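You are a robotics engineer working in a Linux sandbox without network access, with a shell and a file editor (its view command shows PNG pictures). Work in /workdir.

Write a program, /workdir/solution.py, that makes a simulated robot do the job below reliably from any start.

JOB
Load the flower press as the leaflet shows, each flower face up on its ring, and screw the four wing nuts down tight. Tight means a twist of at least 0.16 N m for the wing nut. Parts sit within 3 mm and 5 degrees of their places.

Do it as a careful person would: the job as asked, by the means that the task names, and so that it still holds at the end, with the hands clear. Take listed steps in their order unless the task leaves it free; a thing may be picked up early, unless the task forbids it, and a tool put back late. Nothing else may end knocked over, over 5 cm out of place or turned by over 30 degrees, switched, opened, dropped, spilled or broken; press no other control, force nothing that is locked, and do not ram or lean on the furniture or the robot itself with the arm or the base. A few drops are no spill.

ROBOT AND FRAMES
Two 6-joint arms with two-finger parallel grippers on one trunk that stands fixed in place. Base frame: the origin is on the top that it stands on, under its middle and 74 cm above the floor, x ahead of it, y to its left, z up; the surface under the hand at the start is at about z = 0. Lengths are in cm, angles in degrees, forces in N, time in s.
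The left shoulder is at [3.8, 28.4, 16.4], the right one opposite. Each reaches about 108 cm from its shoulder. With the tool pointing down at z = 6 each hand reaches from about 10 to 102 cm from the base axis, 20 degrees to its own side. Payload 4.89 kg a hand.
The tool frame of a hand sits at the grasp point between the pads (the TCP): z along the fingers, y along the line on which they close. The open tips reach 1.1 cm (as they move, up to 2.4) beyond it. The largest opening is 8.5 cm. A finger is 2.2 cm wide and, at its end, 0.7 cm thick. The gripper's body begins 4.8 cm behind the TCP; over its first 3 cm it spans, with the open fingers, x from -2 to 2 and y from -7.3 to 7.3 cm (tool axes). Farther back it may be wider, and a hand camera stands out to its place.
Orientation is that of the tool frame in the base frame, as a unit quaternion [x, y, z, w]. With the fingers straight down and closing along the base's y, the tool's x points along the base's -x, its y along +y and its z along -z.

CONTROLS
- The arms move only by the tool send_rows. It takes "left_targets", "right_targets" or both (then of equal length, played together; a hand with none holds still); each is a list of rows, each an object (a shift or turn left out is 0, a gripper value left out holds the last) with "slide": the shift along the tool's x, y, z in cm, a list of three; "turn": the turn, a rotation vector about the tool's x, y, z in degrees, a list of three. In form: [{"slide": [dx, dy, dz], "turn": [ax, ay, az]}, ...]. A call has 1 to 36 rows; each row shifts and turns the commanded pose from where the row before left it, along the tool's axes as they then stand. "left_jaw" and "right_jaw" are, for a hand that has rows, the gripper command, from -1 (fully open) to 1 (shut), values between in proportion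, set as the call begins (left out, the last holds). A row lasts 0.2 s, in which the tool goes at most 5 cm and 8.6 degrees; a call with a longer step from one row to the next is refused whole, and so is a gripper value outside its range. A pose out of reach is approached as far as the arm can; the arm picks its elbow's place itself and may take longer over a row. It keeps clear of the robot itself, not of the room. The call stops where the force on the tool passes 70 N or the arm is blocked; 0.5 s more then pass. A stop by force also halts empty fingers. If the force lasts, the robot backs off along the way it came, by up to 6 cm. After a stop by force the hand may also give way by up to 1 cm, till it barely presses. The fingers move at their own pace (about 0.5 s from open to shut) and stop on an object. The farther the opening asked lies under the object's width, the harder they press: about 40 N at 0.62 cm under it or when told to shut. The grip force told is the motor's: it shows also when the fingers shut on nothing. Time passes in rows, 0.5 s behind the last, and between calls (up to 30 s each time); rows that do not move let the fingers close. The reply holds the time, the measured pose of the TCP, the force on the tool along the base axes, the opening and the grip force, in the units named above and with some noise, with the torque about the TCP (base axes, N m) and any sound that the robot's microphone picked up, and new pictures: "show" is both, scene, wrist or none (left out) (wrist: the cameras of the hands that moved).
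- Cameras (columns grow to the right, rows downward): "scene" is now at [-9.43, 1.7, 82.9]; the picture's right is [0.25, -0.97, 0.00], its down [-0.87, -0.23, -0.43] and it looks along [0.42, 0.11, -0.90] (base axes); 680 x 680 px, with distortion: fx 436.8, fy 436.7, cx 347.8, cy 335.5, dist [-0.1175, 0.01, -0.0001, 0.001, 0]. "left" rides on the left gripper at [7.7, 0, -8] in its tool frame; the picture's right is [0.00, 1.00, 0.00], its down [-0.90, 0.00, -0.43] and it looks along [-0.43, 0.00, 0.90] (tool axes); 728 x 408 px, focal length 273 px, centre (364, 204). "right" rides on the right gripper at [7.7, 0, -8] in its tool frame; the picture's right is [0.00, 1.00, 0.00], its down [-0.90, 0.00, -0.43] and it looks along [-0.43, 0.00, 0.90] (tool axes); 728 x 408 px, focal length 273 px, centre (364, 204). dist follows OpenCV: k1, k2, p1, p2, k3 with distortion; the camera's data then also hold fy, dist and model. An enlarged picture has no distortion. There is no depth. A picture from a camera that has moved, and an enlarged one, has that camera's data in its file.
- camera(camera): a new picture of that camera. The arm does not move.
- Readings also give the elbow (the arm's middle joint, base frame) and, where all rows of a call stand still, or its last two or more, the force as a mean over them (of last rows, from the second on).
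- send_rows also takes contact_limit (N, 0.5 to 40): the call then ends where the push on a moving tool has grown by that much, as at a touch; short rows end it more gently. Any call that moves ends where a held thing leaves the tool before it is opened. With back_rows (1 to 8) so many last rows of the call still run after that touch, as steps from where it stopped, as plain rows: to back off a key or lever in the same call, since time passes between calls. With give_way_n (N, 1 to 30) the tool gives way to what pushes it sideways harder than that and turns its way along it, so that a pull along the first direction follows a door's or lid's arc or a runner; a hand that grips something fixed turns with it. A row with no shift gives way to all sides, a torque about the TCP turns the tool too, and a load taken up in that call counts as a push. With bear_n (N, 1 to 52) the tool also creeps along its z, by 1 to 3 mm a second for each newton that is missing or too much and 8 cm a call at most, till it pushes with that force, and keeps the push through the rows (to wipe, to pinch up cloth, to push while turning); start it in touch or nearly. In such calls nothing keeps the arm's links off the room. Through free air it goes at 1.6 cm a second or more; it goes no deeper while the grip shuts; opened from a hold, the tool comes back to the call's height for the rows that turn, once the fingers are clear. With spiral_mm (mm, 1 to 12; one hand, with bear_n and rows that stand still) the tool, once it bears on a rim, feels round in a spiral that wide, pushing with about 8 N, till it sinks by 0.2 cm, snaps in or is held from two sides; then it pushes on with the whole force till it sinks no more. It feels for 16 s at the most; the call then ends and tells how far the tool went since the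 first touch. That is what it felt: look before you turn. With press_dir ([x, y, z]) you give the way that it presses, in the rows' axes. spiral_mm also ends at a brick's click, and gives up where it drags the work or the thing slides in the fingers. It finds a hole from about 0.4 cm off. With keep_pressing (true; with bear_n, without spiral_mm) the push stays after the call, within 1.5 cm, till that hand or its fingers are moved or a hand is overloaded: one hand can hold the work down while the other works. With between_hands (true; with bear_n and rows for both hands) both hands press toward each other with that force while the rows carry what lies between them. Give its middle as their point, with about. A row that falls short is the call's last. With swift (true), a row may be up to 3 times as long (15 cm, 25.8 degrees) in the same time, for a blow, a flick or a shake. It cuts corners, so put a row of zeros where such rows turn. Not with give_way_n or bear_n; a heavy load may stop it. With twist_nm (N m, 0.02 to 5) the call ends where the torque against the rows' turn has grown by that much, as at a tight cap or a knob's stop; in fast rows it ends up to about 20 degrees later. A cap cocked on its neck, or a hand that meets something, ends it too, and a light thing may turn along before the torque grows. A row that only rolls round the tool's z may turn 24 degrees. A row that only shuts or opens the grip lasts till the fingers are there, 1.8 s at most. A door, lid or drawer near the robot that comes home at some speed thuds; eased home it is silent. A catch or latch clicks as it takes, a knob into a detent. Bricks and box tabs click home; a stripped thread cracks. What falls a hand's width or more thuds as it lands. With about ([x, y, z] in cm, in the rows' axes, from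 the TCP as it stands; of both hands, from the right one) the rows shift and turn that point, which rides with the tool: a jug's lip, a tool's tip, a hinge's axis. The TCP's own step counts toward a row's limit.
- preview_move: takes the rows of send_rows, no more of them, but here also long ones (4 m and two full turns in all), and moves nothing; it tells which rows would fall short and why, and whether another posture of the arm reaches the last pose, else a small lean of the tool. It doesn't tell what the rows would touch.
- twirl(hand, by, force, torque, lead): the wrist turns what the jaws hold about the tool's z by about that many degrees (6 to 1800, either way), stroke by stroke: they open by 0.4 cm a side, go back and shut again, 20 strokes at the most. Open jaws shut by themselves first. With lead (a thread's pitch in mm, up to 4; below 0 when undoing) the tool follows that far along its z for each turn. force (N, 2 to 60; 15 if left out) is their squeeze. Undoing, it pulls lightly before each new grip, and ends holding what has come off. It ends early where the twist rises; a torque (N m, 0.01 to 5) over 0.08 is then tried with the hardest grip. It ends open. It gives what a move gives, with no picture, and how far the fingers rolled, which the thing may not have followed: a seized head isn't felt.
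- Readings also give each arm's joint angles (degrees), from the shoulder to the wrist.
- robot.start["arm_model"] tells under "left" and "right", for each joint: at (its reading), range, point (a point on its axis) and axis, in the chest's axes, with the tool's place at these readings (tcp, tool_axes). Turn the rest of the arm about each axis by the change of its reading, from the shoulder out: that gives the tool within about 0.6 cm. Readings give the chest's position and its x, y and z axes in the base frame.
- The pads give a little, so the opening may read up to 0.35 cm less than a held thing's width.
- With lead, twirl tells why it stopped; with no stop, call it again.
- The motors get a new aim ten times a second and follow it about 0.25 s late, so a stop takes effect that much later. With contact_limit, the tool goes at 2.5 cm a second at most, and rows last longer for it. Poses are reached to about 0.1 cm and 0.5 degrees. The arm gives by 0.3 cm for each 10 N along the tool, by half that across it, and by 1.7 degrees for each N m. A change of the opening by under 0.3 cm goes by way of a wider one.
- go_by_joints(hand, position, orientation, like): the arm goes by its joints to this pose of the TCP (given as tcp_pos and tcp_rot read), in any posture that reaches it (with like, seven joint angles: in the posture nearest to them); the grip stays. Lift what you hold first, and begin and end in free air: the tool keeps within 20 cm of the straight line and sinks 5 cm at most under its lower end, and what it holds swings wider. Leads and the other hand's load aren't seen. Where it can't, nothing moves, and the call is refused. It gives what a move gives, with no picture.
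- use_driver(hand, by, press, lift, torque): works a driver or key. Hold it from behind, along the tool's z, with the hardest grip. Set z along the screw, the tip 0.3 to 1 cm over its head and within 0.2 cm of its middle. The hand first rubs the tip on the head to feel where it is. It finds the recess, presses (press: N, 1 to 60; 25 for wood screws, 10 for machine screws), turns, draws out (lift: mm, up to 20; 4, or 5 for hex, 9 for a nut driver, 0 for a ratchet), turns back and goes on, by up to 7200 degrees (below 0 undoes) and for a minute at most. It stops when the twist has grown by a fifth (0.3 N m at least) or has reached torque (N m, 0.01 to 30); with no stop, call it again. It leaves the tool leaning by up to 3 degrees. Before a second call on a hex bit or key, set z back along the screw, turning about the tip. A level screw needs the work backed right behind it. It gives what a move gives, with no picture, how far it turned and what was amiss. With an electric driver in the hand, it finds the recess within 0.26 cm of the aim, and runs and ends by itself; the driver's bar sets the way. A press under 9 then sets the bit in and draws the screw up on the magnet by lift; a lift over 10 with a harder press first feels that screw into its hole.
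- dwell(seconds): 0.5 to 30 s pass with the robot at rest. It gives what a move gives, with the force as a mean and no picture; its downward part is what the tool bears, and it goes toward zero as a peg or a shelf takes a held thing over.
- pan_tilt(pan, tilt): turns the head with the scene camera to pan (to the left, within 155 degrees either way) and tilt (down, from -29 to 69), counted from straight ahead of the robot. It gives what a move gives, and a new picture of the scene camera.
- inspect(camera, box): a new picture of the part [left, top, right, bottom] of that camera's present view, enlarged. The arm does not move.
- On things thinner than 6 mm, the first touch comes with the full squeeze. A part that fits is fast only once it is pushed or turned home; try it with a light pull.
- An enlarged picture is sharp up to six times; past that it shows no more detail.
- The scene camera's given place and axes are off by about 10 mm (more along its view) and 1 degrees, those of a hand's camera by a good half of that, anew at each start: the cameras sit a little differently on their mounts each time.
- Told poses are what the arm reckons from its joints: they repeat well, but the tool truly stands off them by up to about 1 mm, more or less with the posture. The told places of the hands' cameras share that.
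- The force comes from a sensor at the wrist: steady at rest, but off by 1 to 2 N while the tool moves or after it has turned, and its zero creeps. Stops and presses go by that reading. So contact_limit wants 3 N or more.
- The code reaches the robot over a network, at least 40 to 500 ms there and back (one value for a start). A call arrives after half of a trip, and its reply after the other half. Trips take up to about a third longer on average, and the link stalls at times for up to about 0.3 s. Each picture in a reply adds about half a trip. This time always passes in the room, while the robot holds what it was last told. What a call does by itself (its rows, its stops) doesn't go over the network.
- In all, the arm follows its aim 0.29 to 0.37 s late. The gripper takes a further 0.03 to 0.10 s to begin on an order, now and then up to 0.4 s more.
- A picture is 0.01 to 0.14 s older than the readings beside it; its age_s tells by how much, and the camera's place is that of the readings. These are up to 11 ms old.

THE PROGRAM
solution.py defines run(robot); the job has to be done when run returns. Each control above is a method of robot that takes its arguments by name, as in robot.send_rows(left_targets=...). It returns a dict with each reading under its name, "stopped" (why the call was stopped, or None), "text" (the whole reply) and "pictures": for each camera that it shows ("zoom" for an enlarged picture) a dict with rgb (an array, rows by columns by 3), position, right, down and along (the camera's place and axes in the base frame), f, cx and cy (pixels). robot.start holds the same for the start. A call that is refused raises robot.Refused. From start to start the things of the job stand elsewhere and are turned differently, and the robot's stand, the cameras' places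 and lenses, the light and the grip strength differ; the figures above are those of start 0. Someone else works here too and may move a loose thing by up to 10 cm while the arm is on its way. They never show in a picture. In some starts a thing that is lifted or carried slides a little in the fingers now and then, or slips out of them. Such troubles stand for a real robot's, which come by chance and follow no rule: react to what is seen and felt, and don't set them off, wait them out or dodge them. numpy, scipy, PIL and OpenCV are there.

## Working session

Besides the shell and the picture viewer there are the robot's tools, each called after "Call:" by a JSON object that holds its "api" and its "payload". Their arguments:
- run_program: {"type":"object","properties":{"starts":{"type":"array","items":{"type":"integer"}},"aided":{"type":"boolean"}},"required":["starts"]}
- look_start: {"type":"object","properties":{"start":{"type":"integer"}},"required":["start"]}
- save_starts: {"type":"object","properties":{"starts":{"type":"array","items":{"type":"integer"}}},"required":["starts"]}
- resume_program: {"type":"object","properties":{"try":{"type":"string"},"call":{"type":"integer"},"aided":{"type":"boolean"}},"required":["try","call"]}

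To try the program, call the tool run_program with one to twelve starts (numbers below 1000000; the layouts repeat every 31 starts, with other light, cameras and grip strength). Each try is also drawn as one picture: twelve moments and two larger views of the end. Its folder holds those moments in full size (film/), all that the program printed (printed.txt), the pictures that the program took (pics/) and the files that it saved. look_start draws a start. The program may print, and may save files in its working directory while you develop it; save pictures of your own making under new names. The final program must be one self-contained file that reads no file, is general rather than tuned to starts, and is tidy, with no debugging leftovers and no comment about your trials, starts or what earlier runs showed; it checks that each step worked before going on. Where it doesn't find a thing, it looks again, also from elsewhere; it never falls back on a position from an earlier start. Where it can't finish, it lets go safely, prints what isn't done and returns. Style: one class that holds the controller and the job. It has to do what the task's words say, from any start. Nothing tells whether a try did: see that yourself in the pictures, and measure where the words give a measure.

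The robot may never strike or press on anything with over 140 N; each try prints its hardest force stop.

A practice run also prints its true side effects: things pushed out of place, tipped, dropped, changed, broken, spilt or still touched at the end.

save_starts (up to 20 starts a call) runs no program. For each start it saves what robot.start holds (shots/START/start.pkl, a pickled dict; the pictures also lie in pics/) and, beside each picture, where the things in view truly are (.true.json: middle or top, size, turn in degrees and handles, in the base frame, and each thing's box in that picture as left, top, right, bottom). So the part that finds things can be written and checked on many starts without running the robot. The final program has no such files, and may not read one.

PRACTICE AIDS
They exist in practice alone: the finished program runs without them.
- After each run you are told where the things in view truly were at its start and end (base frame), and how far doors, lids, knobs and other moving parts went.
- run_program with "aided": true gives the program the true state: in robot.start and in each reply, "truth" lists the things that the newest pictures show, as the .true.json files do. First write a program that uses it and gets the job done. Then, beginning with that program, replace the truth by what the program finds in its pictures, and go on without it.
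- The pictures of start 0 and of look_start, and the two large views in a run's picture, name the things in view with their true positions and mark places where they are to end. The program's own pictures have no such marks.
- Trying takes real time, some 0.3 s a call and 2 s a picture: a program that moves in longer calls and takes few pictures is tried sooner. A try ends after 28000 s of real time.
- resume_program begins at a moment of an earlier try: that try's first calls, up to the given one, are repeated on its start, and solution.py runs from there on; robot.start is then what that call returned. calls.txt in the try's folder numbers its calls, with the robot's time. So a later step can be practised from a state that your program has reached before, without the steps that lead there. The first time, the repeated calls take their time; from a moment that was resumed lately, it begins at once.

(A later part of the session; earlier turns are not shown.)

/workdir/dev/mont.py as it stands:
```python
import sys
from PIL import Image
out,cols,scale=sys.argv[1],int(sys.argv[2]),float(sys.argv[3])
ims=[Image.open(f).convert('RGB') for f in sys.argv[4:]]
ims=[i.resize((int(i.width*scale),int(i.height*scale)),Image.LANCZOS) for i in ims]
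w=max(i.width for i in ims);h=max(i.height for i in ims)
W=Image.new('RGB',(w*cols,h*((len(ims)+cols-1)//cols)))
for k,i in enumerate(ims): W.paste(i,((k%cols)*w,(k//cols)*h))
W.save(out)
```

```bash
cd /workdir; cat src/55_pick.py src/60_board.py
```

```text
    # ------------------------------------------------- gripping from above

    def grip_pose(self, grip, pose, yaw, lean=0):
        """Tool pose for a grip on a part; a finger that leans reaches down with its corner."""
        size = GRIPS[grip]
        corner = pose[:3, 3] + self.spin(UP, yaw) @ (FINGER_HALF * max(1 + lean / 50, -0.1), 0, -size.depth)
        return self.pointing_down(corner, yaw, lean) @ self.frame((FINGER_HALF, 0, -self.tip_reach(size.width)))

    def way_in(self, grip, pose, yaw, lean=0):
        """Tool poses that lead to a grip: with the camera over the part, ready to go down, nearly there, and there.

        A hand that leans far comes in level, since it can get closer to an arm's foot low down.
        """
        goal = self.grip_pose(grip, pose, yaw, lean)
        near = self.shifted(goal, self.spin(UP, yaw) @ ((2.4, 0, 0.1) if lean < -20 else (0, 0, 0.9)))
        ready = self.shifted(near, (7.1 if grip == "board" else 3.6) * UP)
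        return [self.shifted(ready, self.spin(UP, yaw) @ (self.mounts["left"][0, 3], 0, 5)), ready, near, goal]

    def grips(self, thing, awkward):
        """Grips and yaws for a part: a washer across its rail, a nut by its boss or, just to move it, by its wing tips."""
        yaw = self.yaw_of(thing.pose)
        if thing.kind == "nut":
            turns = [("nut", 0)] + [("nut", 22), ("nut", -22), ("wings", 90), ("wings", 78), ("wings", 102)] * awkward
            return [(grip, yaw + turn + half) for grip, turn in turns for half in (0, 180)]
        if thing.kind == "washer" and self.rail is not None and abs(thing.pose[2, 3] - WASHER_TOP) < 0.3:
            return [("washer", self.rail), ("washer", self.rail + 180)]
        return [(thing.kind, turn) for turn in range(0, 360, 30)]

    def pick_plans(self, things, leans):
        """Ways to grip one of the parts, those with enough room and little travel first."""
        plans = []
        for thing, hand, lean in product(things, self.arms, leans):
            for grip, yaw in self.grips(thing, leans == LEANS):
                path = self.way_in(grip, thing.pose, yaw, lean)
                ignore = (thing, "table", "parked", self.stack if self.in_press(thing.pose) else None)
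                room = self.clearance(hand, self.line(*path), GRIPS[grip].width + 1.2, ignore, -1)
                roll = abs(self.wrap(yaw - self.heading(hand, thing.pose[:3, 3])))
                failures = sum(np.dot(self.gap(path[-1], tried), (1, 0.1)) < 2 for tried in self.failed_grips)
                merit = min(room, 1.5) - self.gap(self.pose(hand), path[0])[0] / 200 - roll / 500 + lean / 60
                merit -= failures + (grip != thing.kind) / 2
                if room > -1:
                    plans.append(SimpleNamespace(merit=merit, room=room, thing=thing, hand=hand, grip=grip, yaw=yaw,
                                                 lean=lean, path=path))
        return sorted(plans, key=lambda plan: -plan.merit)

    def plan_pick(self, things):
        """A way to grip a part, upright if there is room for that; strays in the press come first."""
        things = [thing for thing in things if self.in_press(thing.pose)] or things
        leans = [(0,), LEANS] if things[0].kind in ("washer", "nut") else [(0,)]
        for tight, some, self.swing in product((False, True), leans, SWINGS):
            plans = [plan for plan in self.pick_plans(things, some) if (plan.room < 0) == tight]
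            for plan in sorted(plans[:30], key=lambda plan: plan.hand != plans[0].hand):
                self.take_over(plan.hand)
                if self.way_to(plan.hand, *plan.path):
                    return plan
        raise RuntimeError(f"no hand has room to grip a {things[0].kind}")

    def refine(self, view, kind, pose):
        """A part's exact pose at the height of a rough one, and how well it fits."""
        if kind == "nut":
            pose, share = self.find_flat_ring(view, pose, BORE_RADIUS, BOSS_RADIUS, 0.8)
            return pose, 1.6 * share
        if kind == "board":
            return self.fit([view], kind, pose, FLOATING, (0.4, 0.2, 0.15))
        return self.fit([view], kind, pose, [0, 1], (0.45, 0.3, 0.2, 0.2))

    def sight(self, hand, thing, within):
        """The camera's place and the part's pose in an enlarged picture, if the part is about where it was."""
        grip, best = GRIPS[thing.kind], (0.45, None)
        view = self.zoom(hand, thing.pose[:3, 3], 12 if thing.kind == "board" else 3.2 + within)
        for height in (thing.pose[2, 3], *np.add(grip.rests, grip.face)):
            expected = self.on_level(thing.pose, height, view)
            for pose in self.finders[thing.kind](view, height) or [expected]:
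                if self.gap(pose, expected)[0] < within + 1:
                    pose, share = self.refine(view, thing.kind, pose)
                    self.debug("sight", thing.kind, share, pose[:3, 3], self.yaw_of(pose))
                    best = max(best, (share, pose), key=lambda fit: fit[0])
            if best[0] > 0.7:
                break
        return view.pose[:3, 3], best[1]

    def locate(self, hand, thing, grip, yaw, lean=0):
        """Measures a part from two sides and ends above it; a part that isn't there is forgotten."""
        rays = []
        for index, within in enumerate((2.0, 1.5)):
            self.travel(hand, self.way_in(grip, thing.pose, yaw, lean)[index], GRIPS[grip].width + 1.2)
            camera, pose = self.sight(hand, thing, within)
            if pose is None:
                self.forget(thing)
                raise RuntimeError(f"a {thing.kind} is not where it was")
            rays.append((camera, pose[:3, 3] - camera))
            thing.pose, thing.measured = self.flat(pose[:3, 3], self.yaw_of(thing.pose if index else pose)), True
        (first, along), (second, across) = rays
        lengths = np.linalg.lstsq(np.c_[along, -across], second - first, rcond=None)[0]
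        point = first + lengths[0] * along
        miss = np.linalg.norm(point - second - lengths[1] * across)
        self.debug("locate", thing.kind, point, "miss", miss)
        self.require(miss < 0.25 and abs(point[2] - thing.pose[2, 3]) < 1.2, f"a {thing.kind} moved while it was measured")
        thing.pose = self.flat(point, self.yaw_of(thing.pose))

    def close_on_flower(self, hand, opening):
        """Shuts the fingers in short steps until they just bear on a flower; more would crush it."""
        for tighter in np.arange(7) * 0.03:
            self.set_jaws(hand, opening - tighter + 0.33)
            self.set_jaws(hand, opening - tighter)
            if self.now[hand + "_finger_force"] >= 0.45:
                return

    def take_up(self, plan):
        """Measures a part, grips it and lifts it."""
        thing, hand, kind, grip = plan.thing, plan.hand, plan.thing.kind, GRIPS[plan.grip]
        self.debug("pick", kind, hand, thing.pose[:3, 3], plan.grip, plan.yaw, plan.lean, plan.room, self.swing)
        yaw = plan.yaw - self.yaw_of(thing.pose)
        self.failed_grips.append(plan.path[-1])
        self.locate(hand, thing, plan.grip, plan.yaw, plan.lean)
        yaw = plan.yaw + self.wrap(yaw + self.yaw_of(thing.pose) - plan.yaw, 180) * (kind == "nut")
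        *_, ready, near, goal = self.way_in(plan.grip, thing.pose, yaw, plan.lean)
        self.move(hand, self.between(ready, near, 0.5), opening=grip.width + 0.7 - plan.lean / 100)
        self.require(not self.move(hand, near, step=0.5, contact_limit=5), f"the way to a {kind} is blocked")
        touched = self.move(hand, goal, step=0.15, contact_limit=4)
        self.require(self.gap(self.pose(hand), goal)[0] < max(0.4, grip.depth if touched else 0),
                     f"the fingers do not get down to a {kind}")
        if touched:
            self.slide(hand, 0.06 * UP)
        else:
            self.settle(hand, goal[:3, 3], 0.08, 2)
        if kind in FLOWERS:
            self.close_on_flower(hand, grip.width - grip.squeeze)
        else:
            self.set_jaws(hand, grip.width - grip.squeeze)
        show(self, hand, "gripped")
        here = self.pose(hand)
        out = [self.shifted(here, near[:3, 3] - goal[:3, 3] + rise * UP) for rise in (0, 3.1)]
        self.held = SimpleNamespace(hand=hand, kind=kind, pose=np.linalg.inv(here) @ thing.pose, width=grip.width,
                                    back=[*out[::-1], here], opening=grip.width + 0.8, away=out)
        self.move(hand, *out, step=1.3)
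        self.forget(thing)
        self.require(self.still_held(hand), f"the {kind} did not come along")
        self.failed_grips.pop()
        if kind == "board" and thing.pose[2, 3] > BLOCK_TOP:
            self.note("block", self.shifted(thing.pose, -BOARD_THICK * UP))
        if kind == "washer" and not plan.lean and abs(thing.pose[2, 3] - WASHER_TOP) < 0.3:
            self.rail_places.append(self.flat(thing.pose[:3, 3], yaw))
        spots = [(x, y, -0.6) for x, y in product(np.linspace(-7.2, 7.2, 7), repeat=2)] if kind == "board" else [ORIGIN]
        radius = BOXES[kind][0][1][0] if len(spots) == 1 else 1.1
        self.load[hand] = np.c_[self.apply(self.held.pose, spots), np.full(len(spots), radius)]

    def set_aside(self, plan):
        """Sets a part that was taken in an awkward grip down where there is room for a good one."""
        hand, kind = plan.hand, plan.thing.kind
        if kind == "washer":
            places = [place @ self.flat(ORIGIN, half) for place in self.rail_places for half in (0, 180)]
        else:
            places = [block.pose @ self.flat(BOSS_HEIGHT * UP, turn) for block in self.known("block") for turn in range(0, 360, 45)]
        goals = [self.pointing_down(place[:3, 3], self.yaw_of(place), plan.lean) @ self.frame(-self.held.pose[:3, 3])
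                 for place in places]
        rooms = [min(self.clearance(hand, [self.shifted(goal, 2 * UP)]), 1.0) - self.gap(self.pose(hand), goal) @ np.array([0.005, 0.002])
                 for goal in goals]
        roomy = [goals[index] for index in np.argsort(rooms)[::-1] if rooms[index] > -1]
        goal = next((goal for goal in roomy if self.way_to(hand, self.shifted(goal, 4 * UP), goal)), None)
        self.require(goal is not None, f"there is no place to set a {kind} down")
        self.travel(hand, self.shifted(goal, 4 * UP))
        self.require(self.still_held(hand), f"the {kind} has slipped out")
        self.move(hand, self.shifted(goal, 0.8 * UP), step=1.0)
        self.move(hand, goal, step=0.15, contact_limit=4)
        pose = self.pose(hand) @ self.held.pose
        self.note(kind, self.flat(pose[:3, 3], self.yaw_of(pose)))
        self.release(hand, self.held.opening)
        self.slide(hand, 5 * UP, step=1.5)

    def pick(self, kind):
        """Takes up a part with an upright hand and gives that hand."""
        for _ in range(3):
            plan = self.plan_pick(self.stock(kind))
            self.take_up(plan)
            if not plan.lean and plan.grip == kind:
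                return plan.hand
            self.set_aside(plan)
        raise RuntimeError(f"no {kind} lies where it can be gripped upright")

    def still_held(self, hand):
        """Whether the part is between the fingers; measures anew where it is in them."""
        held = self.held
        if held is None or held.hand != hand or abs(self.width(hand) - held.width) > 0.3:
            return False
        if held.kind == "pad":
            return True
        expected = self.pose(hand) @ held.pose
        view = self.zoom(hand, expected[:3, 3], 12 if held.kind == "board" else 2.4)
        if held.kind == "board":
            pose, share = self.fit([view], "board", expected, FREE)
        else:
            pose, share = self.refine(view, held.kind, expected)
        self.debug("in hand", held.kind, share, self.coordinates(np.linalg.inv(expected) @ pose))
        if share > 0.4:
            held.pose = np.linalg.inv(self.pose(hand)) @ pose
        return share > 0.4

    def release(self, hand, opening):
        self.held, self.load[hand] = None, NO_LOAD
        self.set_jaws(hand, opening)

    def best_yaw(self, hand, kind, pose, yaws, measuring=False):
        """The yaw that leaves the most room at a place in the press; measuring needs room for a look from above."""
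        def path(yaw):
            goal = self.grip_pose(kind, pose, yaw)
            return [*self.way_in(kind, pose, yaw)[:measuring], self.shifted(goal, 7 * UP), goal]

        def merit(yaw):
            room = self.clearance(hand, path(yaw), GRIPS[kind].width + 0.8, (self.stack, "table"))
            return min(room, 1.5) - abs(self.wrap(yaw - self.heading(hand, pose[:3, 3]))) / 500

        for yaw in sorted(yaws, key=merit, reverse=True):
            if self.way_to(hand, *path(yaw)):
                return yaw
        raise RuntimeError(f"the {hand} hand has no room at the place for a {kind}")

    def hold_over(self, hand, point, height):
        """Brings the middle of the held part straight over a point, with the TCP at a height."""
        position = np.array([*(point - self.pose(hand)[:3, :3] @ self.held.pose[:3, 3])[:2], height])
        self.slide(hand, position - self.pose(hand)[:3, 3] + 0.2 * UP)
        self.settle(hand, position, 0.04, 4)

    def view_of_stack(self):
        """An enlarged picture of the stack from straight above, past the fingers of the hand that is at work."""
        middle = self.pad_seat(self.busy, 0, self.level)[:3, 3]
        yaw = self.heading(self.busy, middle)
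        yaw += self.wrap(self.yaw_of(self.press[self.busy]) - yaw, 90)
        self.require(self.look_down(self.busy, middle, self.level + 30, yaw, 14.5), "there is no room to look at the press")
        return self.zoom(self.busy, middle, 12)

    def note_strays(self, view, kind, places, within):
        """Notes the parts that lie on the stack, but not in one of the places."""
        self.forget(*[thing for thing in self.known(kind) if self.in_press(thing.pose)])
        for pose in self.finders[kind](view, self.level + GRIPS[kind].face):
            pose, share = self.refine(view, kind, pose)
            if share > 0.5 and self.in_press(pose) and all(np.hypot(*(pose[:3, 3] - place)[:2]) > within for place in places):
                self.debug("stray", kind, pose[:3, 3])
                self.note(kind, pose)

    # ------------------------------------------------------------- flowers

    def flower_place(self, hand, corner):
        """Where a flower's heart belongs: midway between its ring and that ring's place in the press."""
        seat, offset = self.pad_seat(hand, 0, self.level + HEART_HEIGHT), np.array([*corner, 0]) * RING_OFFSET
        return (self.apply(seat @ self.pad_shift, offset) + self.apply(seat, offset)) / 2

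    def bare_rings(self, kind, corners):
        """Looks at the top pad and gives the rings that have no flower on their middle."""
        view, seat = self.view_of_stack(), self.pad_seat(self.busy, 0, self.level)
        pad, share = self.fit([view], "pad", seat)
        if share > 0.4:
            self.pad_shift = np.linalg.inv(seat) @ pad
        places = {corner: self.flower_place(self.busy, corner) for corner in corners}
        fits = {corner: self.refine(view, kind, self.flat(place)) for corner, place in places.items()}
        self.debug("rings", share, self.coordinates(self.pad_shift), [(round(share, 2), (pose[:2, 3] - places[c][:2]).round(2).tolist()) for c, (pose, share) in fits.items()])
        filled = [corner for corner, (pose, share) in fits.items()
                  if share > 0.6 and np.linalg.norm(pose[:3, 3] - places[corner]) < 0.17]
        self.note_strays(view, kind, [places[corner] for corner in filled], 1.0)
        strays = any(self.in_press(thing.pose) for thing in self.known(kind))
        return [corner for corner in corners if corner not in filled
                and (strays or self.chart(view, self.flat(places[corner]), 0.5, 0.05).blue.mean() > 0.5)]

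    def lay_flower(self, kind, corner):
        hand, grip = self.pick(kind), GRIPS[kind]
        place = self.flower_place(hand, corner)
        turns = np.degrees(np.arctan2(corner[1], corner[0])) + np.array([0, 180]) if any(corner) else np.arange(0, 360, 45)
        yaw = self.best_yaw(hand, kind, self.flat(place), self.yaw_of(self.press[hand]) + turns)
        goal = self.grip_pose(kind, self.flat(place), yaw)
        self.travel(hand, self.shifted(goal, (BOLT_TOP + 3 - self.level) * UP))
        self.move(hand, self.shifted(goal, 1.8 * UP), step=1.5)
        self.require(self.still_held(hand), f"the {kind} has slipped out")
        self.hold_over(hand, place, self.level + 0.12 + max(self.tip_reach(grip.width), self.held.pose[2, 3] + HEART_HEIGHT))
        self.release(hand, grip.width + 0.7)
        self.slide(hand, 8 * UP, step=2)
        self.stack.pose = self.shifted(self.stack.pose, (self.level + FLOWER_THICK - self.stack.pose[2, 3]) * UP)

    # ----------------------------------------------------------- top board

    def lay_board(self):
        hand = self.pick("board")
        seat = self.pad_seat(hand, 0, self.level + BOARD_THICK)
        square = self.yaw_of(seat) + self.yaw_of(self.pose(hand)) + 180 - self.yaw_of(self.pose(hand) @ self.held.pose)
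        load, self.load[hand] = self.load[hand], NO_LOAD
        seat = seat @ self.flat(ORIGIN, self.best_yaw(hand, "board", seat, square + np.arange(0, 360, 90)) - square)
        self.load[hand], rise = load, BOLT_TOP - self.level
        hiding_base = self.shifted(seat, (rise + 2) * UP) @ np.linalg.inv(self.held.pose) @ self.frame((2, 0, 0))
        for offset in ((0, 0, 0), (0, 0, 0), (0.15, 0, 0), (-0.15, 0, 0), (0, 0.15, 0), (0, -0.15, 0), None):
            self.travel(hand, hiding_base)
            self.require(offset and self.still_held(hand), "the top board does not go over the bolts")
            goal = self.shifted(seat, (rise + 0.4) * UP + offset) @ np.linalg.inv(self.held.pose)
            self.move(hand, self.shifted(goal, UP), goal, step=0.7, swing=2)
            self.settle(hand, goal[:3, 3], 0.05, 4)
            short = rise + 0.4
            for push in (7, 12):
                if short > 0.4:
                    self.slide(hand, -(short + 0.3) * UP, step=0.15, contact_limit=push)
                    short = (self.pose(hand) @ self.held.pose)[2, 3] - seat[2, 3]
                    self.debug("board short", short)
            if short <= 0.4:
                break
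            self.slide(hand, (rise + 1 - short) * UP)
        self.release(hand, GRIPS["board"].width + 1.5)
        self.slide(hand, 7 * UP, step=2)
        self.level += BOARD_THICK
        self.stack.pose = self.shifted(self.stack.pose, BOARD_THICK * UP)
        self.note("lid", self.stack.pose)
```

```bash
cd /workdir; cat src/65_bolts.py src/80_job.py
```

```text
    # ---------------------------------------------------- washers and nuts

    def on_bolt(self, hand, corner, height):
        return self.apply(self.press[hand], (*np.multiply(corner, BOLT_OFFSET), height - BASE_TOP))

    def thread_on(self, hand, corner, depth):
        """Measures a bolt's tip and slips the held washer or nut over it, at least 0.4 cm and at most depth."""
        kind, grip = self.held.kind, GRIPS[self.held.kind]
        tip = self.on_bolt(hand, corner, BOLT_TOP)
        place = self.flat(tip + grip.face * UP)
        yaw = self.best_yaw(hand, kind, self.shifted(place, 3 * UP), self.heading(hand, tip) + np.arange(0, 360, 45), True)
        self.travel(hand, self.way_in(kind, place, yaw)[0])
        seen, share = self.find_flat_ring(self.zoom(hand, tip, 1.2), self.flat(tip), 0, BOLT_TIP_RADIUS, 0.35)
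        self.debug("tip", share, seen[:3, 3] - tip)
        tip = seen[:3, 3] if share > 0.35 else tip
        self.move(hand, self.shifted(self.grip_pose(kind, place, yaw), 2 * UP))
        for offset in ((0, 0, 0), (0, 0, 0), (0.12, 0, 0), (-0.12, 0, 0), (0, 0.12, 0), (0, -0.12, 0)):
            self.require(self.still_held(hand), f"the {kind} has slipped out")
            touching = BOLT_TOP + grip.face + self.held.pose[2, 3]
            self.hold_over(hand, tip + offset, touching + 0.45)
            self.slide(hand, -(depth + 0.45) * UP, step=0.12, contact_limit=4)
            reached = touching - self.pose(hand)[2, 3]
            if 0.15 < reached < 0.5:
                self.debug("pushing again", reached)
                self.slide(hand, (reached - depth) * UP, step=0.08, contact_limit=5)
                reached = touching - self.pose(hand)[2, 3]
            self.debug("threaded", kind, reached)
            if reached > 0.4:
                self.release(hand, grip.width + 0.8)
                self.slide(hand, 4 * UP, step=2)
                return
            self.held.pose[2, 3] -= min(reached, 0)
            self.slide(hand, 1.0 * UP)
        raise RuntimeError(f"the {kind} does not go over its bolt")

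    def bare_bolts(self):
        """Looks at the top board and gives the bolts that have no washer round them."""
        view = self.view_of_stack()
        places = {corner: self.on_bolt(self.busy, corner, self.level + WASHER_THICK) for corner in CROSSWISE}
        charts = {corner: self.chart(view, self.flat(place), 0.9, 0.05) for corner, place in places.items()}
        self.debug("bolts", [(chart.wood | chart.brown | chart.yellow).mean().round(2) for chart in charts.values()])
        self.note_strays(view, "washer", places.values(), 1.2)
        return [corner for corner, chart in charts.items() if (chart.wood | chart.brown | chart.yellow).mean() > 0.35]

    def lay_washer(self, corner):
        hand = self.pick("washer")
        below = max(self.tip_reach(GRIPS["washer"].width) - self.held.pose[2, 3] - WASHER_THICK, 0)
        self.thread_on(hand, corner, BOLT_TOP - self.level - below - 0.2)

    def bolts_without_nuts(self):
        """Looks at the top board and gives the bolts that have no nut on them."""
        view = self.view_of_stack()
        self.forget(*self.known("fitted nut"))
        places = {corner: self.on_bolt(self.busy, corner, BOLT_TOP) for corner in CROSSWISE}
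        bare = []
        for corner, place in places.items():
            chart = self.chart(view, self.flat(place), 0.8, 0.05)
            self.debug("brass", chart.yellow.mean())
            if chart.yellow.mean() > 0.25:
                self.note("fitted nut", self.flat(place))
            else:
                bare.append(corner)
        self.note_strays(view, "nut", places.values(), 1.5)
        return bare

    def lay_nut(self, corner):
        self.thread_on(self.pick("nut"), corner, 1.0)

    def straddle(self, hand, nut, height):
        """Tool pose with a finger on either side of a nut's wings, and with room for the wrist to turn on."""
        yaw = self.yaw_of(self.pose(hand)) + 180
        winding = self.winding(hand) + yaw - self.yaw_of(nut.pose)
        return self.pointing_down((*nut.pose[:2, 3], height), yaw + self.winding(hand) - self.wrap(winding + 35, 180) + 35)

    def stroke(self, hand, briskly):
        """Turns the wrist to the end of its stroke; True, with the fingers open, if the nut came tight on the way.

        The sensor's zero wanders as the wrist turns, so the twist is taken against a reading with the fingers open.
        """
        if briskly:
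            self.roll(hand, STROKE_END - self.winding(hand), 16, twist_nm=0.2)
        twists = [self.now[hand + "_torque"][2]]
        while (winding := self.winding(hand)) < STROKE_END - 4:
            step = 8 if twists[-1] - min(twists[-5:]) < 0.08 and twists[-1] - min(twists) < 0.16 else 3
            stopped = self.roll(hand, step)
            self.require(not stopped and self.winding(hand) > winding + 0.3, "the hand is stopped while it turns a nut")
            twists.append(self.now[hand + "_torque"][2])
            if twists[-1] - min(twists) >= AIMED_TWIST:
                self.set_jaws(hand, CLEAR_OF_WINGS)
                self.debug("probe", self.winding(hand), np.array(twists[-9:]), self.now[hand + "_torque"][2])
                twists = [self.now[hand + "_torque"][2], twists[-1]]
                if twists[1] - twists[0] >= AIMED_TWIST:
                    return True
                self.set_jaws(hand, ASTRIDE_WINGS)
        return False

    def hand_for_nut(self, place):
        """A hand whose wrist has room to turn both ways over a place; gets the other one out of its way."""
        for self.swing, hand in product(SWINGS, sorted(self.arms, key=lambda hand: hand != self.busy)):
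            middle = self.pointing_down(place, self.heading(hand, place))
            joints = self.inverse(hand, middle)
            if joints is None:
                continue
            turns = np.linspace(-STROKE_END - 30, STROKE_END + 10, 9) - self.winding(hand, joints)
            poses = [self.nudged(middle, (0, 0, 0, 0, 0, turn)) for turn in turns]
            if self.clearance(hand, poses, CLEAR_OF_WINGS, (self.stack, self.bolts, "parked", *self.known("fitted nut"))) > 0:
                self.take_over(hand)
                if self.way_to(hand, self.shifted(poses[0], 4 * UP), *poses):
                    return hand
        raise RuntimeError("no hand has room to turn a nut")

    def screw_down(self, corner):
        """Pushes a nut round by its wings, half a turn at a time, until it is tight on its washer."""
        if corner in self.bolts_without_nuts():
            self.lay_nut(corner)
        seated = self.level + WASHER_THICK + BOSS_HEIGHT
        height = seated + 0.15 + self.tip_reach(ASTRIDE_WINGS)
        hand = self.hand_for_nut(self.on_bolt(self.busy, corner, height))
        nut = SimpleNamespace(kind="nut", pose=self.flat(self.on_bolt(hand, corner, BOLT_TOP + 0.2)))
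        yaws = self.heading(hand, nut.pose[:3, 3]) + np.arange(0, 360, 45)
        self.locate(hand, nut, "nut", self.best_yaw(hand, "nut", self.shifted(nut.pose, 3 * UP), yaws, True))
        start = self.straddle(hand, nut, height)
        self.travel(hand, self.shifted(start, 3.5 * UP), ASTRIDE_WINGS)
        self.set_jaws(hand, ASTRIDE_WINGS)
        self.require(not self.move(hand, start, step=0.5, contact_limit=5), "the way to a nut's wings is blocked")
        to_go = nut.pose[2, 3] - seated
        while True:
            self.settle(hand, start[:3, 3], 0.08, 3)
            if self.stroke(hand, to_go > 0.19):
                break
            self.debug("stroke", to_go, self.winding(hand), self.pose(hand)[:3, 3], self.width(hand), self.now[hand + "_torque"][2])
            to_go -= THREAD_PITCH / 2
            self.require(to_go > -0.4, "a nut turns without getting tight")
            self.set_jaws(hand, CLEAR_OF_WINGS)
            self.require(not self.roll(hand, -2 * STROKE_END), "the hand is stopped while it turns back")
            self.set_jaws(hand, ASTRIDE_WINGS)
        self.slide(hand, 4 * UP, step=2)
        self.require(to_go < 0.3, "a nut is stuck above its washer")

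    # ----------------------------------------------------------------- job

    def let_go(self):
        """Puts back what is held, opens the fingers and draws the working hand clear."""
        hand, held = self.busy, self.held
        away = [self.nudged(self.pose(hand), (0, 0, -4, 0, 0, 0))]
        if self.still_held(hand):
            try:
                self.slide(hand, 4 * UP, step=1.5)
                self.travel(hand, held.back[0])
                self.move(hand, *held.back[1:], step=0.4, contact_limit=5)
                away = held.away
            except (RuntimeError, self.robot.Refused):
                self.slide(hand, -self.pose(hand)[2, 3] * UP, step=0.5, contact_limit=5)
                away = [self.nudged(self.pose(hand), (0, 0, -4, 0, 0, 0))]
        self.release(hand, held.opening if held else self.width(hand) + 0.8)
        self.move(hand, *away, step=1.3, swing=4)
        self.slide(hand, max(0, 16 - self.pose(hand)[2, 3]) * UP, step=2)
        if abs(self.winding(hand)) > 160:
            self.roll(hand, -20 * np.sign(self.winding(hand)))

    def recover(self):
        """After a setback: frees the hand and looks at what now lies below it."""
        self.let_go()
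        if self.busy in self.press and self.look_down(self.busy, self.pose(self.busy)[:3, 3] * (1, 1, 0), 34):
            self.take_stock(self.look(self.busy))

    def attempt(self, step, *arguments):
        for _ in range(TRIES - 1):
            try:
                return step(*arguments)
            except (RuntimeError, self.robot.Refused) as trouble:
                print(f"Trying again: {trouble}")
                self.debug("SETBACK", trouble)
                self.recover()
        return step(*arguments)

    def fill(self, empty_places, put):
        """Puts parts in until a look shows none of their places empty."""
        def put_next():
            empty = empty_places()
            if empty:
                put(empty[0])
            return not empty

        self.require(any(self.attempt(put_next) for _ in range(4 + TRIES)), "the parts do not stay in their places")

    def work(self):
        pad = partial(self.attempt, self.lay_pad)
        steps = [
            ("finding the press and its parts", partial(self.attempt, self.get_ready)),
            ("the first pad", pad),
            ("the daisies", partial(self.fill, partial(self.bare_rings, "daisy", CORNERS), partial(self.lay_flower, "daisy"))),
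            ("the second pad", pad),
            ("the gerbera", partial(self.fill, partial(self.bare_rings, "gerbera", [(0, 0)]), partial(self.lay_flower, "gerbera"))),
            ("the third pad", pad),
            ("the top board", partial(self.attempt, self.lay_board)),
            ("the washers", partial(self.fill, self.bare_bolts, self.lay_washer)),
            ("putting on the wing nuts", partial(self.fill, self.bolts_without_nuts, self.lay_nut)),
            *[(f"tightening wing nut {number}", partial(self.attempt, self.screw_down, corner))
              for number, corner in enumerate(CROSSWISE, 1)],
        ]
        steps = steps[getattr(self, "skip", 0):]
        try:
            while steps:
                steps[0][1]()
                self.skip = getattr(self, "skip", 0) + 1; checkpoint(self, f"s{self.skip}")
                steps.pop(0)
            print("The press is loaded and its four wing nuts are tight.")
        except (RuntimeError, LookupError, self.robot.Refused) as trouble:
            print(f"Stopped: {trouble}. Not done: {', '.join(name for name, _ in steps)}.")
            self.let_go()
        for hand in (self.busy, OTHER[self.busy]):
            with suppress(RuntimeError, self.robot.Refused):
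                self.park(hand)


def run(robot):
    FlowerPress(robot).work()
```

```bash
cd /workdir; ls runs | tail -15; grep -vE 'preview|brass|sight|stroke' runs/057_start42/log.txt | tail -75; cat runs/057_start42/printed.txt | tail -20
```

```text
052_start9
053_start1
054_start1
055_start1
056_start1
057_start100
057_start12
057_start132
057_start15
057_start33
057_start37
057_start42
057_start45
057_start62
057_start66
[433s #367] tip 0.853 [-0.02  0.    0.  ]
[434s #369] in hand washer 0.944 [-0.05 -0.03  0.    0.   -0.    0.  ]
[440s #372] threaded washer 0.94
[444s #378] bolts [np.float64(0.01), np.float64(0.72), np.float64(0.72), np.float64(0.7)]
[444s #379] pick washer right [ 30.98 -55.9    2.  ] washer -1.188 0 2.851 0
[450s #385] locate washer [ 30.97 -55.9    2.  ] miss 0.012
[456s #389] gripped right [31.01, -55.94, 3.82] F [0.3, 0.0, 0.0] T [0.02, 0.05, 0.0] w 2.4 23.4 
[457s #391] in hand washer 0.931 [-0.04 -0.    0.    0.    0.   -0.  ]
[461s #395] tip 0.927 [-0.05 -0.03  0.  ]
[463s #397] in hand washer 0.917 [ 0.04 -0.05  0.    0.   -0.    0.  ]
[470s #403] threaded washer 1.068
[475s #409] bolts [np.float64(0.01), np.float64(0.0), np.float64(0.72), np.float64(0.7)]
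[475s #410] pick washer right [ 40.95 -56.3    2.  ] washer -1.188 0 3.003 0
[481s #416] locate washer [ 40.95 -56.09   2.04] miss 0.019
[488s #420] gripped right [40.98, -56.12, 3.74] F [0.2, -0.1, 0.1] T [0.0, 0.03, -0.01] w 2.4 20.8 
[490s #422] in hand washer 0.903 [-0.   -0.02  0.    0.    0.   -0.  ]
[493s #426] tip 0.825 [ 0.   -0.03  0.  ]
[495s #428] in hand washer 0.931 [-0.03 -0.02  0.   -0.    0.   -0.  ]
[501s #432] threaded washer 1.033
[506s #438] bolts [np.float64(0.02), np.float64(0.01), np.float64(0.01), np.float64(0.69)]
[506s #439] pick washer right [ 25.98 -55.8    2.  ] washer -1.188 0 2.478 0
[512s #445] locate washer [ 25.99 -55.83   1.97] miss 0.007
[518s #450] gripped right [26.0, -55.9, 3.71] F [-0.2, 0.0, 0.4] T [0.0, -0.04, 0.02] w 2.4 22.7 
[519s #452] in hand washer 0.917 [ 0.   -0.08  0.    0.    0.    0.  ]
[524s #456] tip 0.917 [-0.03  0.    0.  ]
[526s #458] in hand washer 0.847 [ 0.01  0.   -0.   -0.   -0.   -0.  ]
[534s #464] threaded washer 1.033
[538s #470] bolts [np.float64(0.01), np.float64(0.01), np.float64(0.01), np.float64(0.01)]
[538s #470] checkpoint s8
[540s #475] pick nut right [ 42.95 -48.38   1.  ] nut 288.125 0 3.374 0
[547s #481] locate nut [ 43.27 -48.59   0.95] miss 0.002
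[553s #485] gripped right [43.26, -48.59, 2.61] F [0.0, 0.1, 0.5] T [0.0, -0.01, 0.0] w 1.56 24.8 
[554s #487] in hand nut 0.818 [-0.03 -0.02  0.   -0.   -0.   -0.  ]
[559s #491] tip 0.834 [0.03 0.   0.  ]
[561s #493] in hand nut 0.957 [-0.02  0.05  0.   -0.    0.    0.  ]
[568s #499] threaded nut 0.656
[573s #506] pick nut right [ 54.3  -54.57   1.  ] nut 293.536 0 2.389 0
[580s #512] locate nut [ 54.54 -55.     1.03] miss 0.02
[586s #516] gripped right [54.5, -54.94, 2.61] F [-0.4, -0.2, 0.6] T [0.02, -0.03, 0.0] w 1.56 25.5 
[588s #518] in hand nut 0.952 [ 0.09 -0.02  0.   -0.    0.    0.  ]
[592s #522] tip 0.928 [ 0.   -0.02  0.  ]
[594s #524] in hand nut 0.601 [0.25 0.03 0.   0.   0.   0.  ]
[597s #527] threaded nut -0.252
[598s #529] in hand nut 0.773 [-0.17  0.03  0.   -0.    0.    0.  ]
[604s #535] threaded nut 0.06
[605s #537] in hand nut 0.739 [-0.02  0.02  0.    0.   -0.    0.  ]
[612s #543] threaded nut -0.021
[612s #545] in hand nut 0.793 [-0.05  0.    0.    0.    0.   -0.  ]
[619s #551] threaded nut 0.1
[620s #553] in hand nut 0.767 [ 0.01  0.    0.   -0.   -0.    0.  ]
[626s #559] threaded nut -0.01
[627s #561] in hand nut 0.762 [-0.01 -0.02  0.   -0.    0.    0.  ]
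[634s #567] pushing again 0.44
[635s #568] threaded nut 0.45
[649s #578] pick nut left [ 17.09 -29.11   1.  ] nut 135.983 0 0.211 90
[662s #585] locate nut [ 17.02 -29.3    1.03] miss 0.009
[668s #589] gripped left [17.02, -29.34, 2.62] F [0.3, 0.2, 0.5] T [-0.05, 0.04, 0.02] w 1.56 23.4 
[669s #591] in hand nut 0.844 [-0.02  0.15  0.    0.    0.   -0.  ]
[674s #595] tip 0.831 [ 0.06 -0.02  0.  ]
[676s #597] in hand nut 0.612 [-0.3  -0.12  0.   -0.    0.   -0.  ]
[681s #601] threaded nut -0.296
[682s #603] in hand nut 0.838 [ 0.31 -0.01 -0.    0.    0.   -0.  ]
[688s #609] threaded nut 0.08
[689s #611] in hand nut 0.766 [-0.03  0.03 -0.   -0.    0.   -0.  ]
[693s #614] threaded nut 0.021
[694s #616] in hand nut 0.736 [ 0.    0.02  0.   -0.    0.    0.  ]
[700s #622] threaded nut 0.101
[701s #624] in hand nut 0.695 [ 0.02  0.    0.    0.    0.   -0.  ]
[707s #629] pushing again 0.451
[709s #630] threaded nut 0.451
[713s #641] SETBACK the right hand has no clear way to [ 36. -45.  40.]
[720s #648] SETBACK there is no room to look at the press
[725s #655] SETBACK there is no room to look at the press
[731s #662] SETBACK there is no room to look at the press
[737s #669] SETBACK there is no room to look at the press
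Trying again: the right hand has no clear way to [ 36. -45.  40.]
Trying again: there is no room to look at the press
Trying again: there is no room to look at the press
Trying again: there is no room to look at the press
Trying again: there is no room to look at the press
Stopped: there is no room to look at the press. Not done: putting on the wing nuts, tightening wing nut 1, tightening wing nut 2, tightening wing nut 3, tightening wing nut 4.
```

```bash
cd /workdir; for d in runs/057_start*; do echo $d; grep -E 'threaded|pushing again|SETBACK' $d/log.txt | sed -E 's/^\[[0-9]+s #([0-9]+)\] /\1 /' | tr '\n' ';' | sed 's/threaded //g'; echo; done
```

```text
runs/057_start100
312 SETBACK the gerbera did not come along;429 washer 0.95;460 washer 0.928;492 washer 1.016;527 washer 1.003;565 nut 0.609;598 nut 0.677;627 nut 0.629;661 nut 0.625;982 SETBACK the hand is stopped while it turns a nut;
runs/057_start12
359 washer 0.976;390 washer 0.996;419 washer 0.973;453 washer 1.106;491 nut 0.656;521 nut 0.705;549 pushing again 0.429;550 nut 0.679;584 nut 0.708;
runs/057_start132
367 washer 1.019;395 washer 0.933;426 washer 0.947;454 washer 1.11;487 nut 0.709;515 nut 0.692;547 nut 0.634;580 nut 0.704;
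runs/057_start15
380 washer 1.06;411 washer 1.1;441 washer 0.941;473 washer 1.061;508 nut 0.667;538 nut 0.698;569 nut 0.667;621 nut 0.611;
runs/057_start33
367 washer 0.942;398 washer 1.031;426 washer 0.925;465 washer 0.954;499 nut 0.679;532 nut 0.638;563 nut 0.652;595 pushing again 0.454;596 nut 0.654;
runs/057_start37
456 washer 0.971;487 washer 1.038;518 washer 1.062;549 washer 0.914;586 nut 0.727;618 nut 0.711;631 SETBACK a nut is not where it was;667 nut 0.68;698 pushing again 0.398;699 nut 0.648;
runs/057_start42
372 washer 0.94;403 washer 1.068;432 washer 1.033;464 washer 1.033;499 nut 0.656;527 nut -0.252;535 nut 0.06;543 nut -0.021;551 nut 0.1;559 nut -0.01;567 pushing again 0.44;568 nut 0.45;601 nut -0.296;609 nut 0.08;614 nut 0.021;622 nut 0.101;629 pushing again 0.451;630 nut 0.451;641 SETBACK the right hand has no clear way to [ 36. -45.  40.];648 SETBACK there is no room to look at the press;655 SETBACK there is no room to look at the press;662 SETBACK there is no room to look at the press;669 SETBACK there is no room to look at the press;
runs/057_start45
259 SETBACK the head camera does not see the held pad;393 washer 0.945;424 washer 0.988;452 washer 0.947;480 washer 0.923;500 SETBACK the fingers do not get down to a nut;533 nut 0.666;561 nut 0.702;590 nut 0.683;623 nut 0.698;
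runs/057_start62
371 washer 1.006;400 washer 1.011;431 washer 1.136;462 washer 1.025;497 nut 0.652;528 nut 0.7;559 nut 0.651;575 SETBACK a nut is not where it was;633 nut 0.579;
runs/057_start66
375 washer 1.068;403 washer 0.924;434 washer 1.089;462 washer 1.048;497 nut 0.685;528 nut 0.64;580 nut 0.652;629 nut 0.622;
```

```bash
cd /workdir; cat dev/pm.py; python3 dev/pm.py 3 0.6 057_start42:518,524,529,591,597,603
```

```text
# pm.py cols scale run:call ...
import sys,subprocess
exec(open('/workdir/dev/off.py').read())
fs=[pic('runs/'+a.split(':')[0],int(c)) for a in sys.argv[3:] for c in a.split(':')[1].split(',')]
print(fs); subprocess.run(['python3','dev/mont.py','/tmp/m.png',*sys.argv[1:3],*fs])
['runs/057_start42/pics/564_zoom.png', 'runs/057_start42/pics/571_zoom.png', 'runs/057_start42/pics/576_zoom.png', 'runs/057_start42/pics/640_zoom.png', 'runs/057_start42/pics/646_zoom.png', 'runs/057_start42/pics/652_zoom.png']
```

View /tmp/m.png

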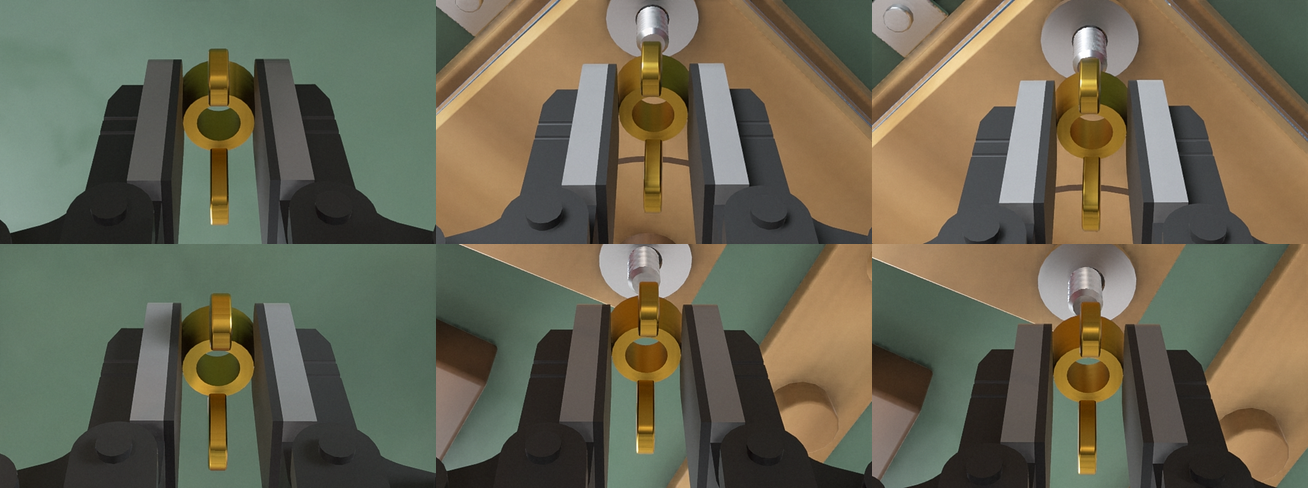

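```bash
cd /workdir; ls runs/057_start42; awk -F' ' '{n=substr($1,2)+0; if ((n>=523 && n<=569) ) print}' runs/057_start42/text.txt | grep -E 'contact_limit' | cut -c1-330; awk -F' ' '{n=substr($1,2)+0; if ((n>=596 && n<=631) ) print}' runs/057_start42/text.txt | grep -E 'contact_limit' | cut -c1-330
```

```text
calls.txt
ck_s1_96.pkl
ck_s2_116.pkl
ck_s3_244.pkl
ck_s4_266.pkl
ck_s5_302.pkl
ck_s6_322.pkl
ck_s7_346.pkl
ck_s8_470.pkl
film
film.png
log.txt
pics
printed.txt
solution.py
text.txt
#527 send_rows {'right_targets': 13, 'contact_limit': 4} r=[24.63, -22.95, 10.53] j=[15.4, -30.6, 0.0, 148.3, 117.5, 89.9, -30.6] w=1.56 F=[0.4, 0.3, 0.4] right joints allow a turn about the tool's z of: [200.0, -140.0] | stopped in row 4 (right hand): the force on the tool changed by as much as was asked; the commanded pose now
#535 send_rows {'right_targets': 13, 'contact_limit': 4} r=[24.48, -23.09, 10.47] j=[15.2, -31.0, 0.0, 148.5, 117.3, 90.0, -30.9] w=1.56 F=[0.0, 0.1, 0.6] right joints allow a turn about the tool's z of: [200.0, -140.0] | stopped in row 7 (right hand): the force on the tool changed by as much as was asked; the commanded pose now
#543 send_rows {'right_targets': 13, 'contact_limit': 4} r=[24.62, -23.01, 10.55] j=[15.3, -30.7, 0.0, 148.3, 117.4, 90.0, -30.7] w=1.56 F=[0.3, 0.2, 0.6] right joints allow a turn about the tool's z of: [200.0, -140.0] | stopped in row 6 (right hand): the force on the tool changed by as much as was asked; the commanded pose now
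#551 send_rows {'right_targets': 13, 'contact_limit': 4} r=[24.34, -23.03, 10.45] j=[15.4, -31.2, 0.0, 148.6, 117.3, 90.0, -30.6] w=1.56 F=[0.7, -0.7, 0.2] right joints allow a turn about the tool's z of: [200.0, -140.0] | stopped in row 7 (right hand): the force on the tool changed by as much as was asked; the commanded pose no
#559 send_rows {'right_targets': 13, 'contact_limit': 4} r=[24.41, -22.89, 10.56] j=[15.7, -30.9, 0.0, 148.4, 117.3, 89.9, -30.3] w=1.56 F=[0.1, 0.2, 0.4] right joints allow a turn about the tool's z of: [200.0, -140.0] | stopped in row 7 (right hand): the force on the tool changed by as much as was asked; the commanded pose now
#567 send_rows {'right_targets': 13, 'contact_limit': 4} r=[24.32, -23.16, 10.12] j=[15.0, -31.1, 0.0, 149.2, 117.9, 89.9, -31.0] w=1.56 F=[-0.5, 0.2, 0.2] right joints allow a turn about the tool's z of: [200.0, -140.0] | stopped in row 10 (right hand): the force on the tool changed by as much as was asked; the commanded pose n
#568 send_rows {'right_targets': 8, 'contact_limit': 5} r=[24.32, -23.16, 10.11] j=[15.1, -31.1, 0.0, 149.1, 117.9, 89.9, -31.0] w=1.56 F=[-0.7, -0.1, 0.2] right joints allow a turn about the tool's z of: [200.0, -140.0] | stopped in row 3 (right hand): the force on the tool changed by as much as was asked; the commanded pose no
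#601 send_rows {'left_targets': 13, 'contact_limit': 4} l=[36.86, -23.52, 10.59] j=[54.1, 36.5, 0.0, 77.2, 113.6, 90.0, -10.7] w=1.56 F=[-0.2, 0.0, 0.8] left joints allow a turn about the tool's z of: [160.0, -180.0] | stopped in row 5 (left hand): the force on the tool changed by as much as was asked; the commanded pose now lie
#609 send_rows {'left_targets': 13, 'contact_limit': 4} l=[36.78, -23.21, 10.51] j=[54.0, 36.2, 0.0, 77.9, 114.0, 90.0, -10.8] w=1.56 F=[-0.2, 0.0, 0.2] left joints allow a turn about the tool's z of: [160.0, -180.0] | stopped in row 8 (left hand): the force on the tool changed by as much as was asked; the commanded pose now lie
#614 send_rows {'left_targets': 13, 'contact_limit': 4} l=[36.86, -23.34, 10.57] j=[54.0, 36.3, 0.0, 77.5, 113.8, 90.0, -10.8] w=1.56 F=[-0.4, -0.2, 0.7] left joints allow a turn about the tool's z of: [160.0, -180.0] | stopped in row 7 (left hand): the force on the tool changed by as much as was asked; the commanded pose now li
#622 send_rows {'left_targets': 13, 'contact_limit': 4} l=[36.61, -23.3, 10.49] j=[54.2, 36.2, 0.0, 77.9, 114.0, 90.1, -10.6] w=1.56 F=[0.6, 0.7, 0.5] left joints allow a turn about the tool's z of: [160.0, -180.0] | stopped in row 8 (left hand): the force on the tool changed by as much as was asked; the commanded pose now lies 
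#629 send_rows {'left_targets': 13, 'contact_limit': 4} l=[36.64, -23.12, 10.14] j=[54.1, 36.2, 0.0, 78.4, 114.5, 90.0, -10.7] w=1.56 F=[-0.2, -0.5, 0.5] left joints allow a turn about the tool's z of: [160.0, -180.0] | stopped in row 10 (left hand): the force on the tool changed by as much as was asked; the commanded pose now l
#630 send_rows {'left_targets': 7, 'contact_limit': 5} l=[36.64, -23.12, 10.14] j=[54.1, 36.2, 0.0, 78.4, 114.5, 90.0, -10.7] w=1.56 F=[-0.5, -0.1, 0.4] left joints allow a turn about the tool's z of: [160.0, -180.0] | stopped in row 4 (left hand): the force on the tool changed by as much as was asked; the commanded pose now lie
```

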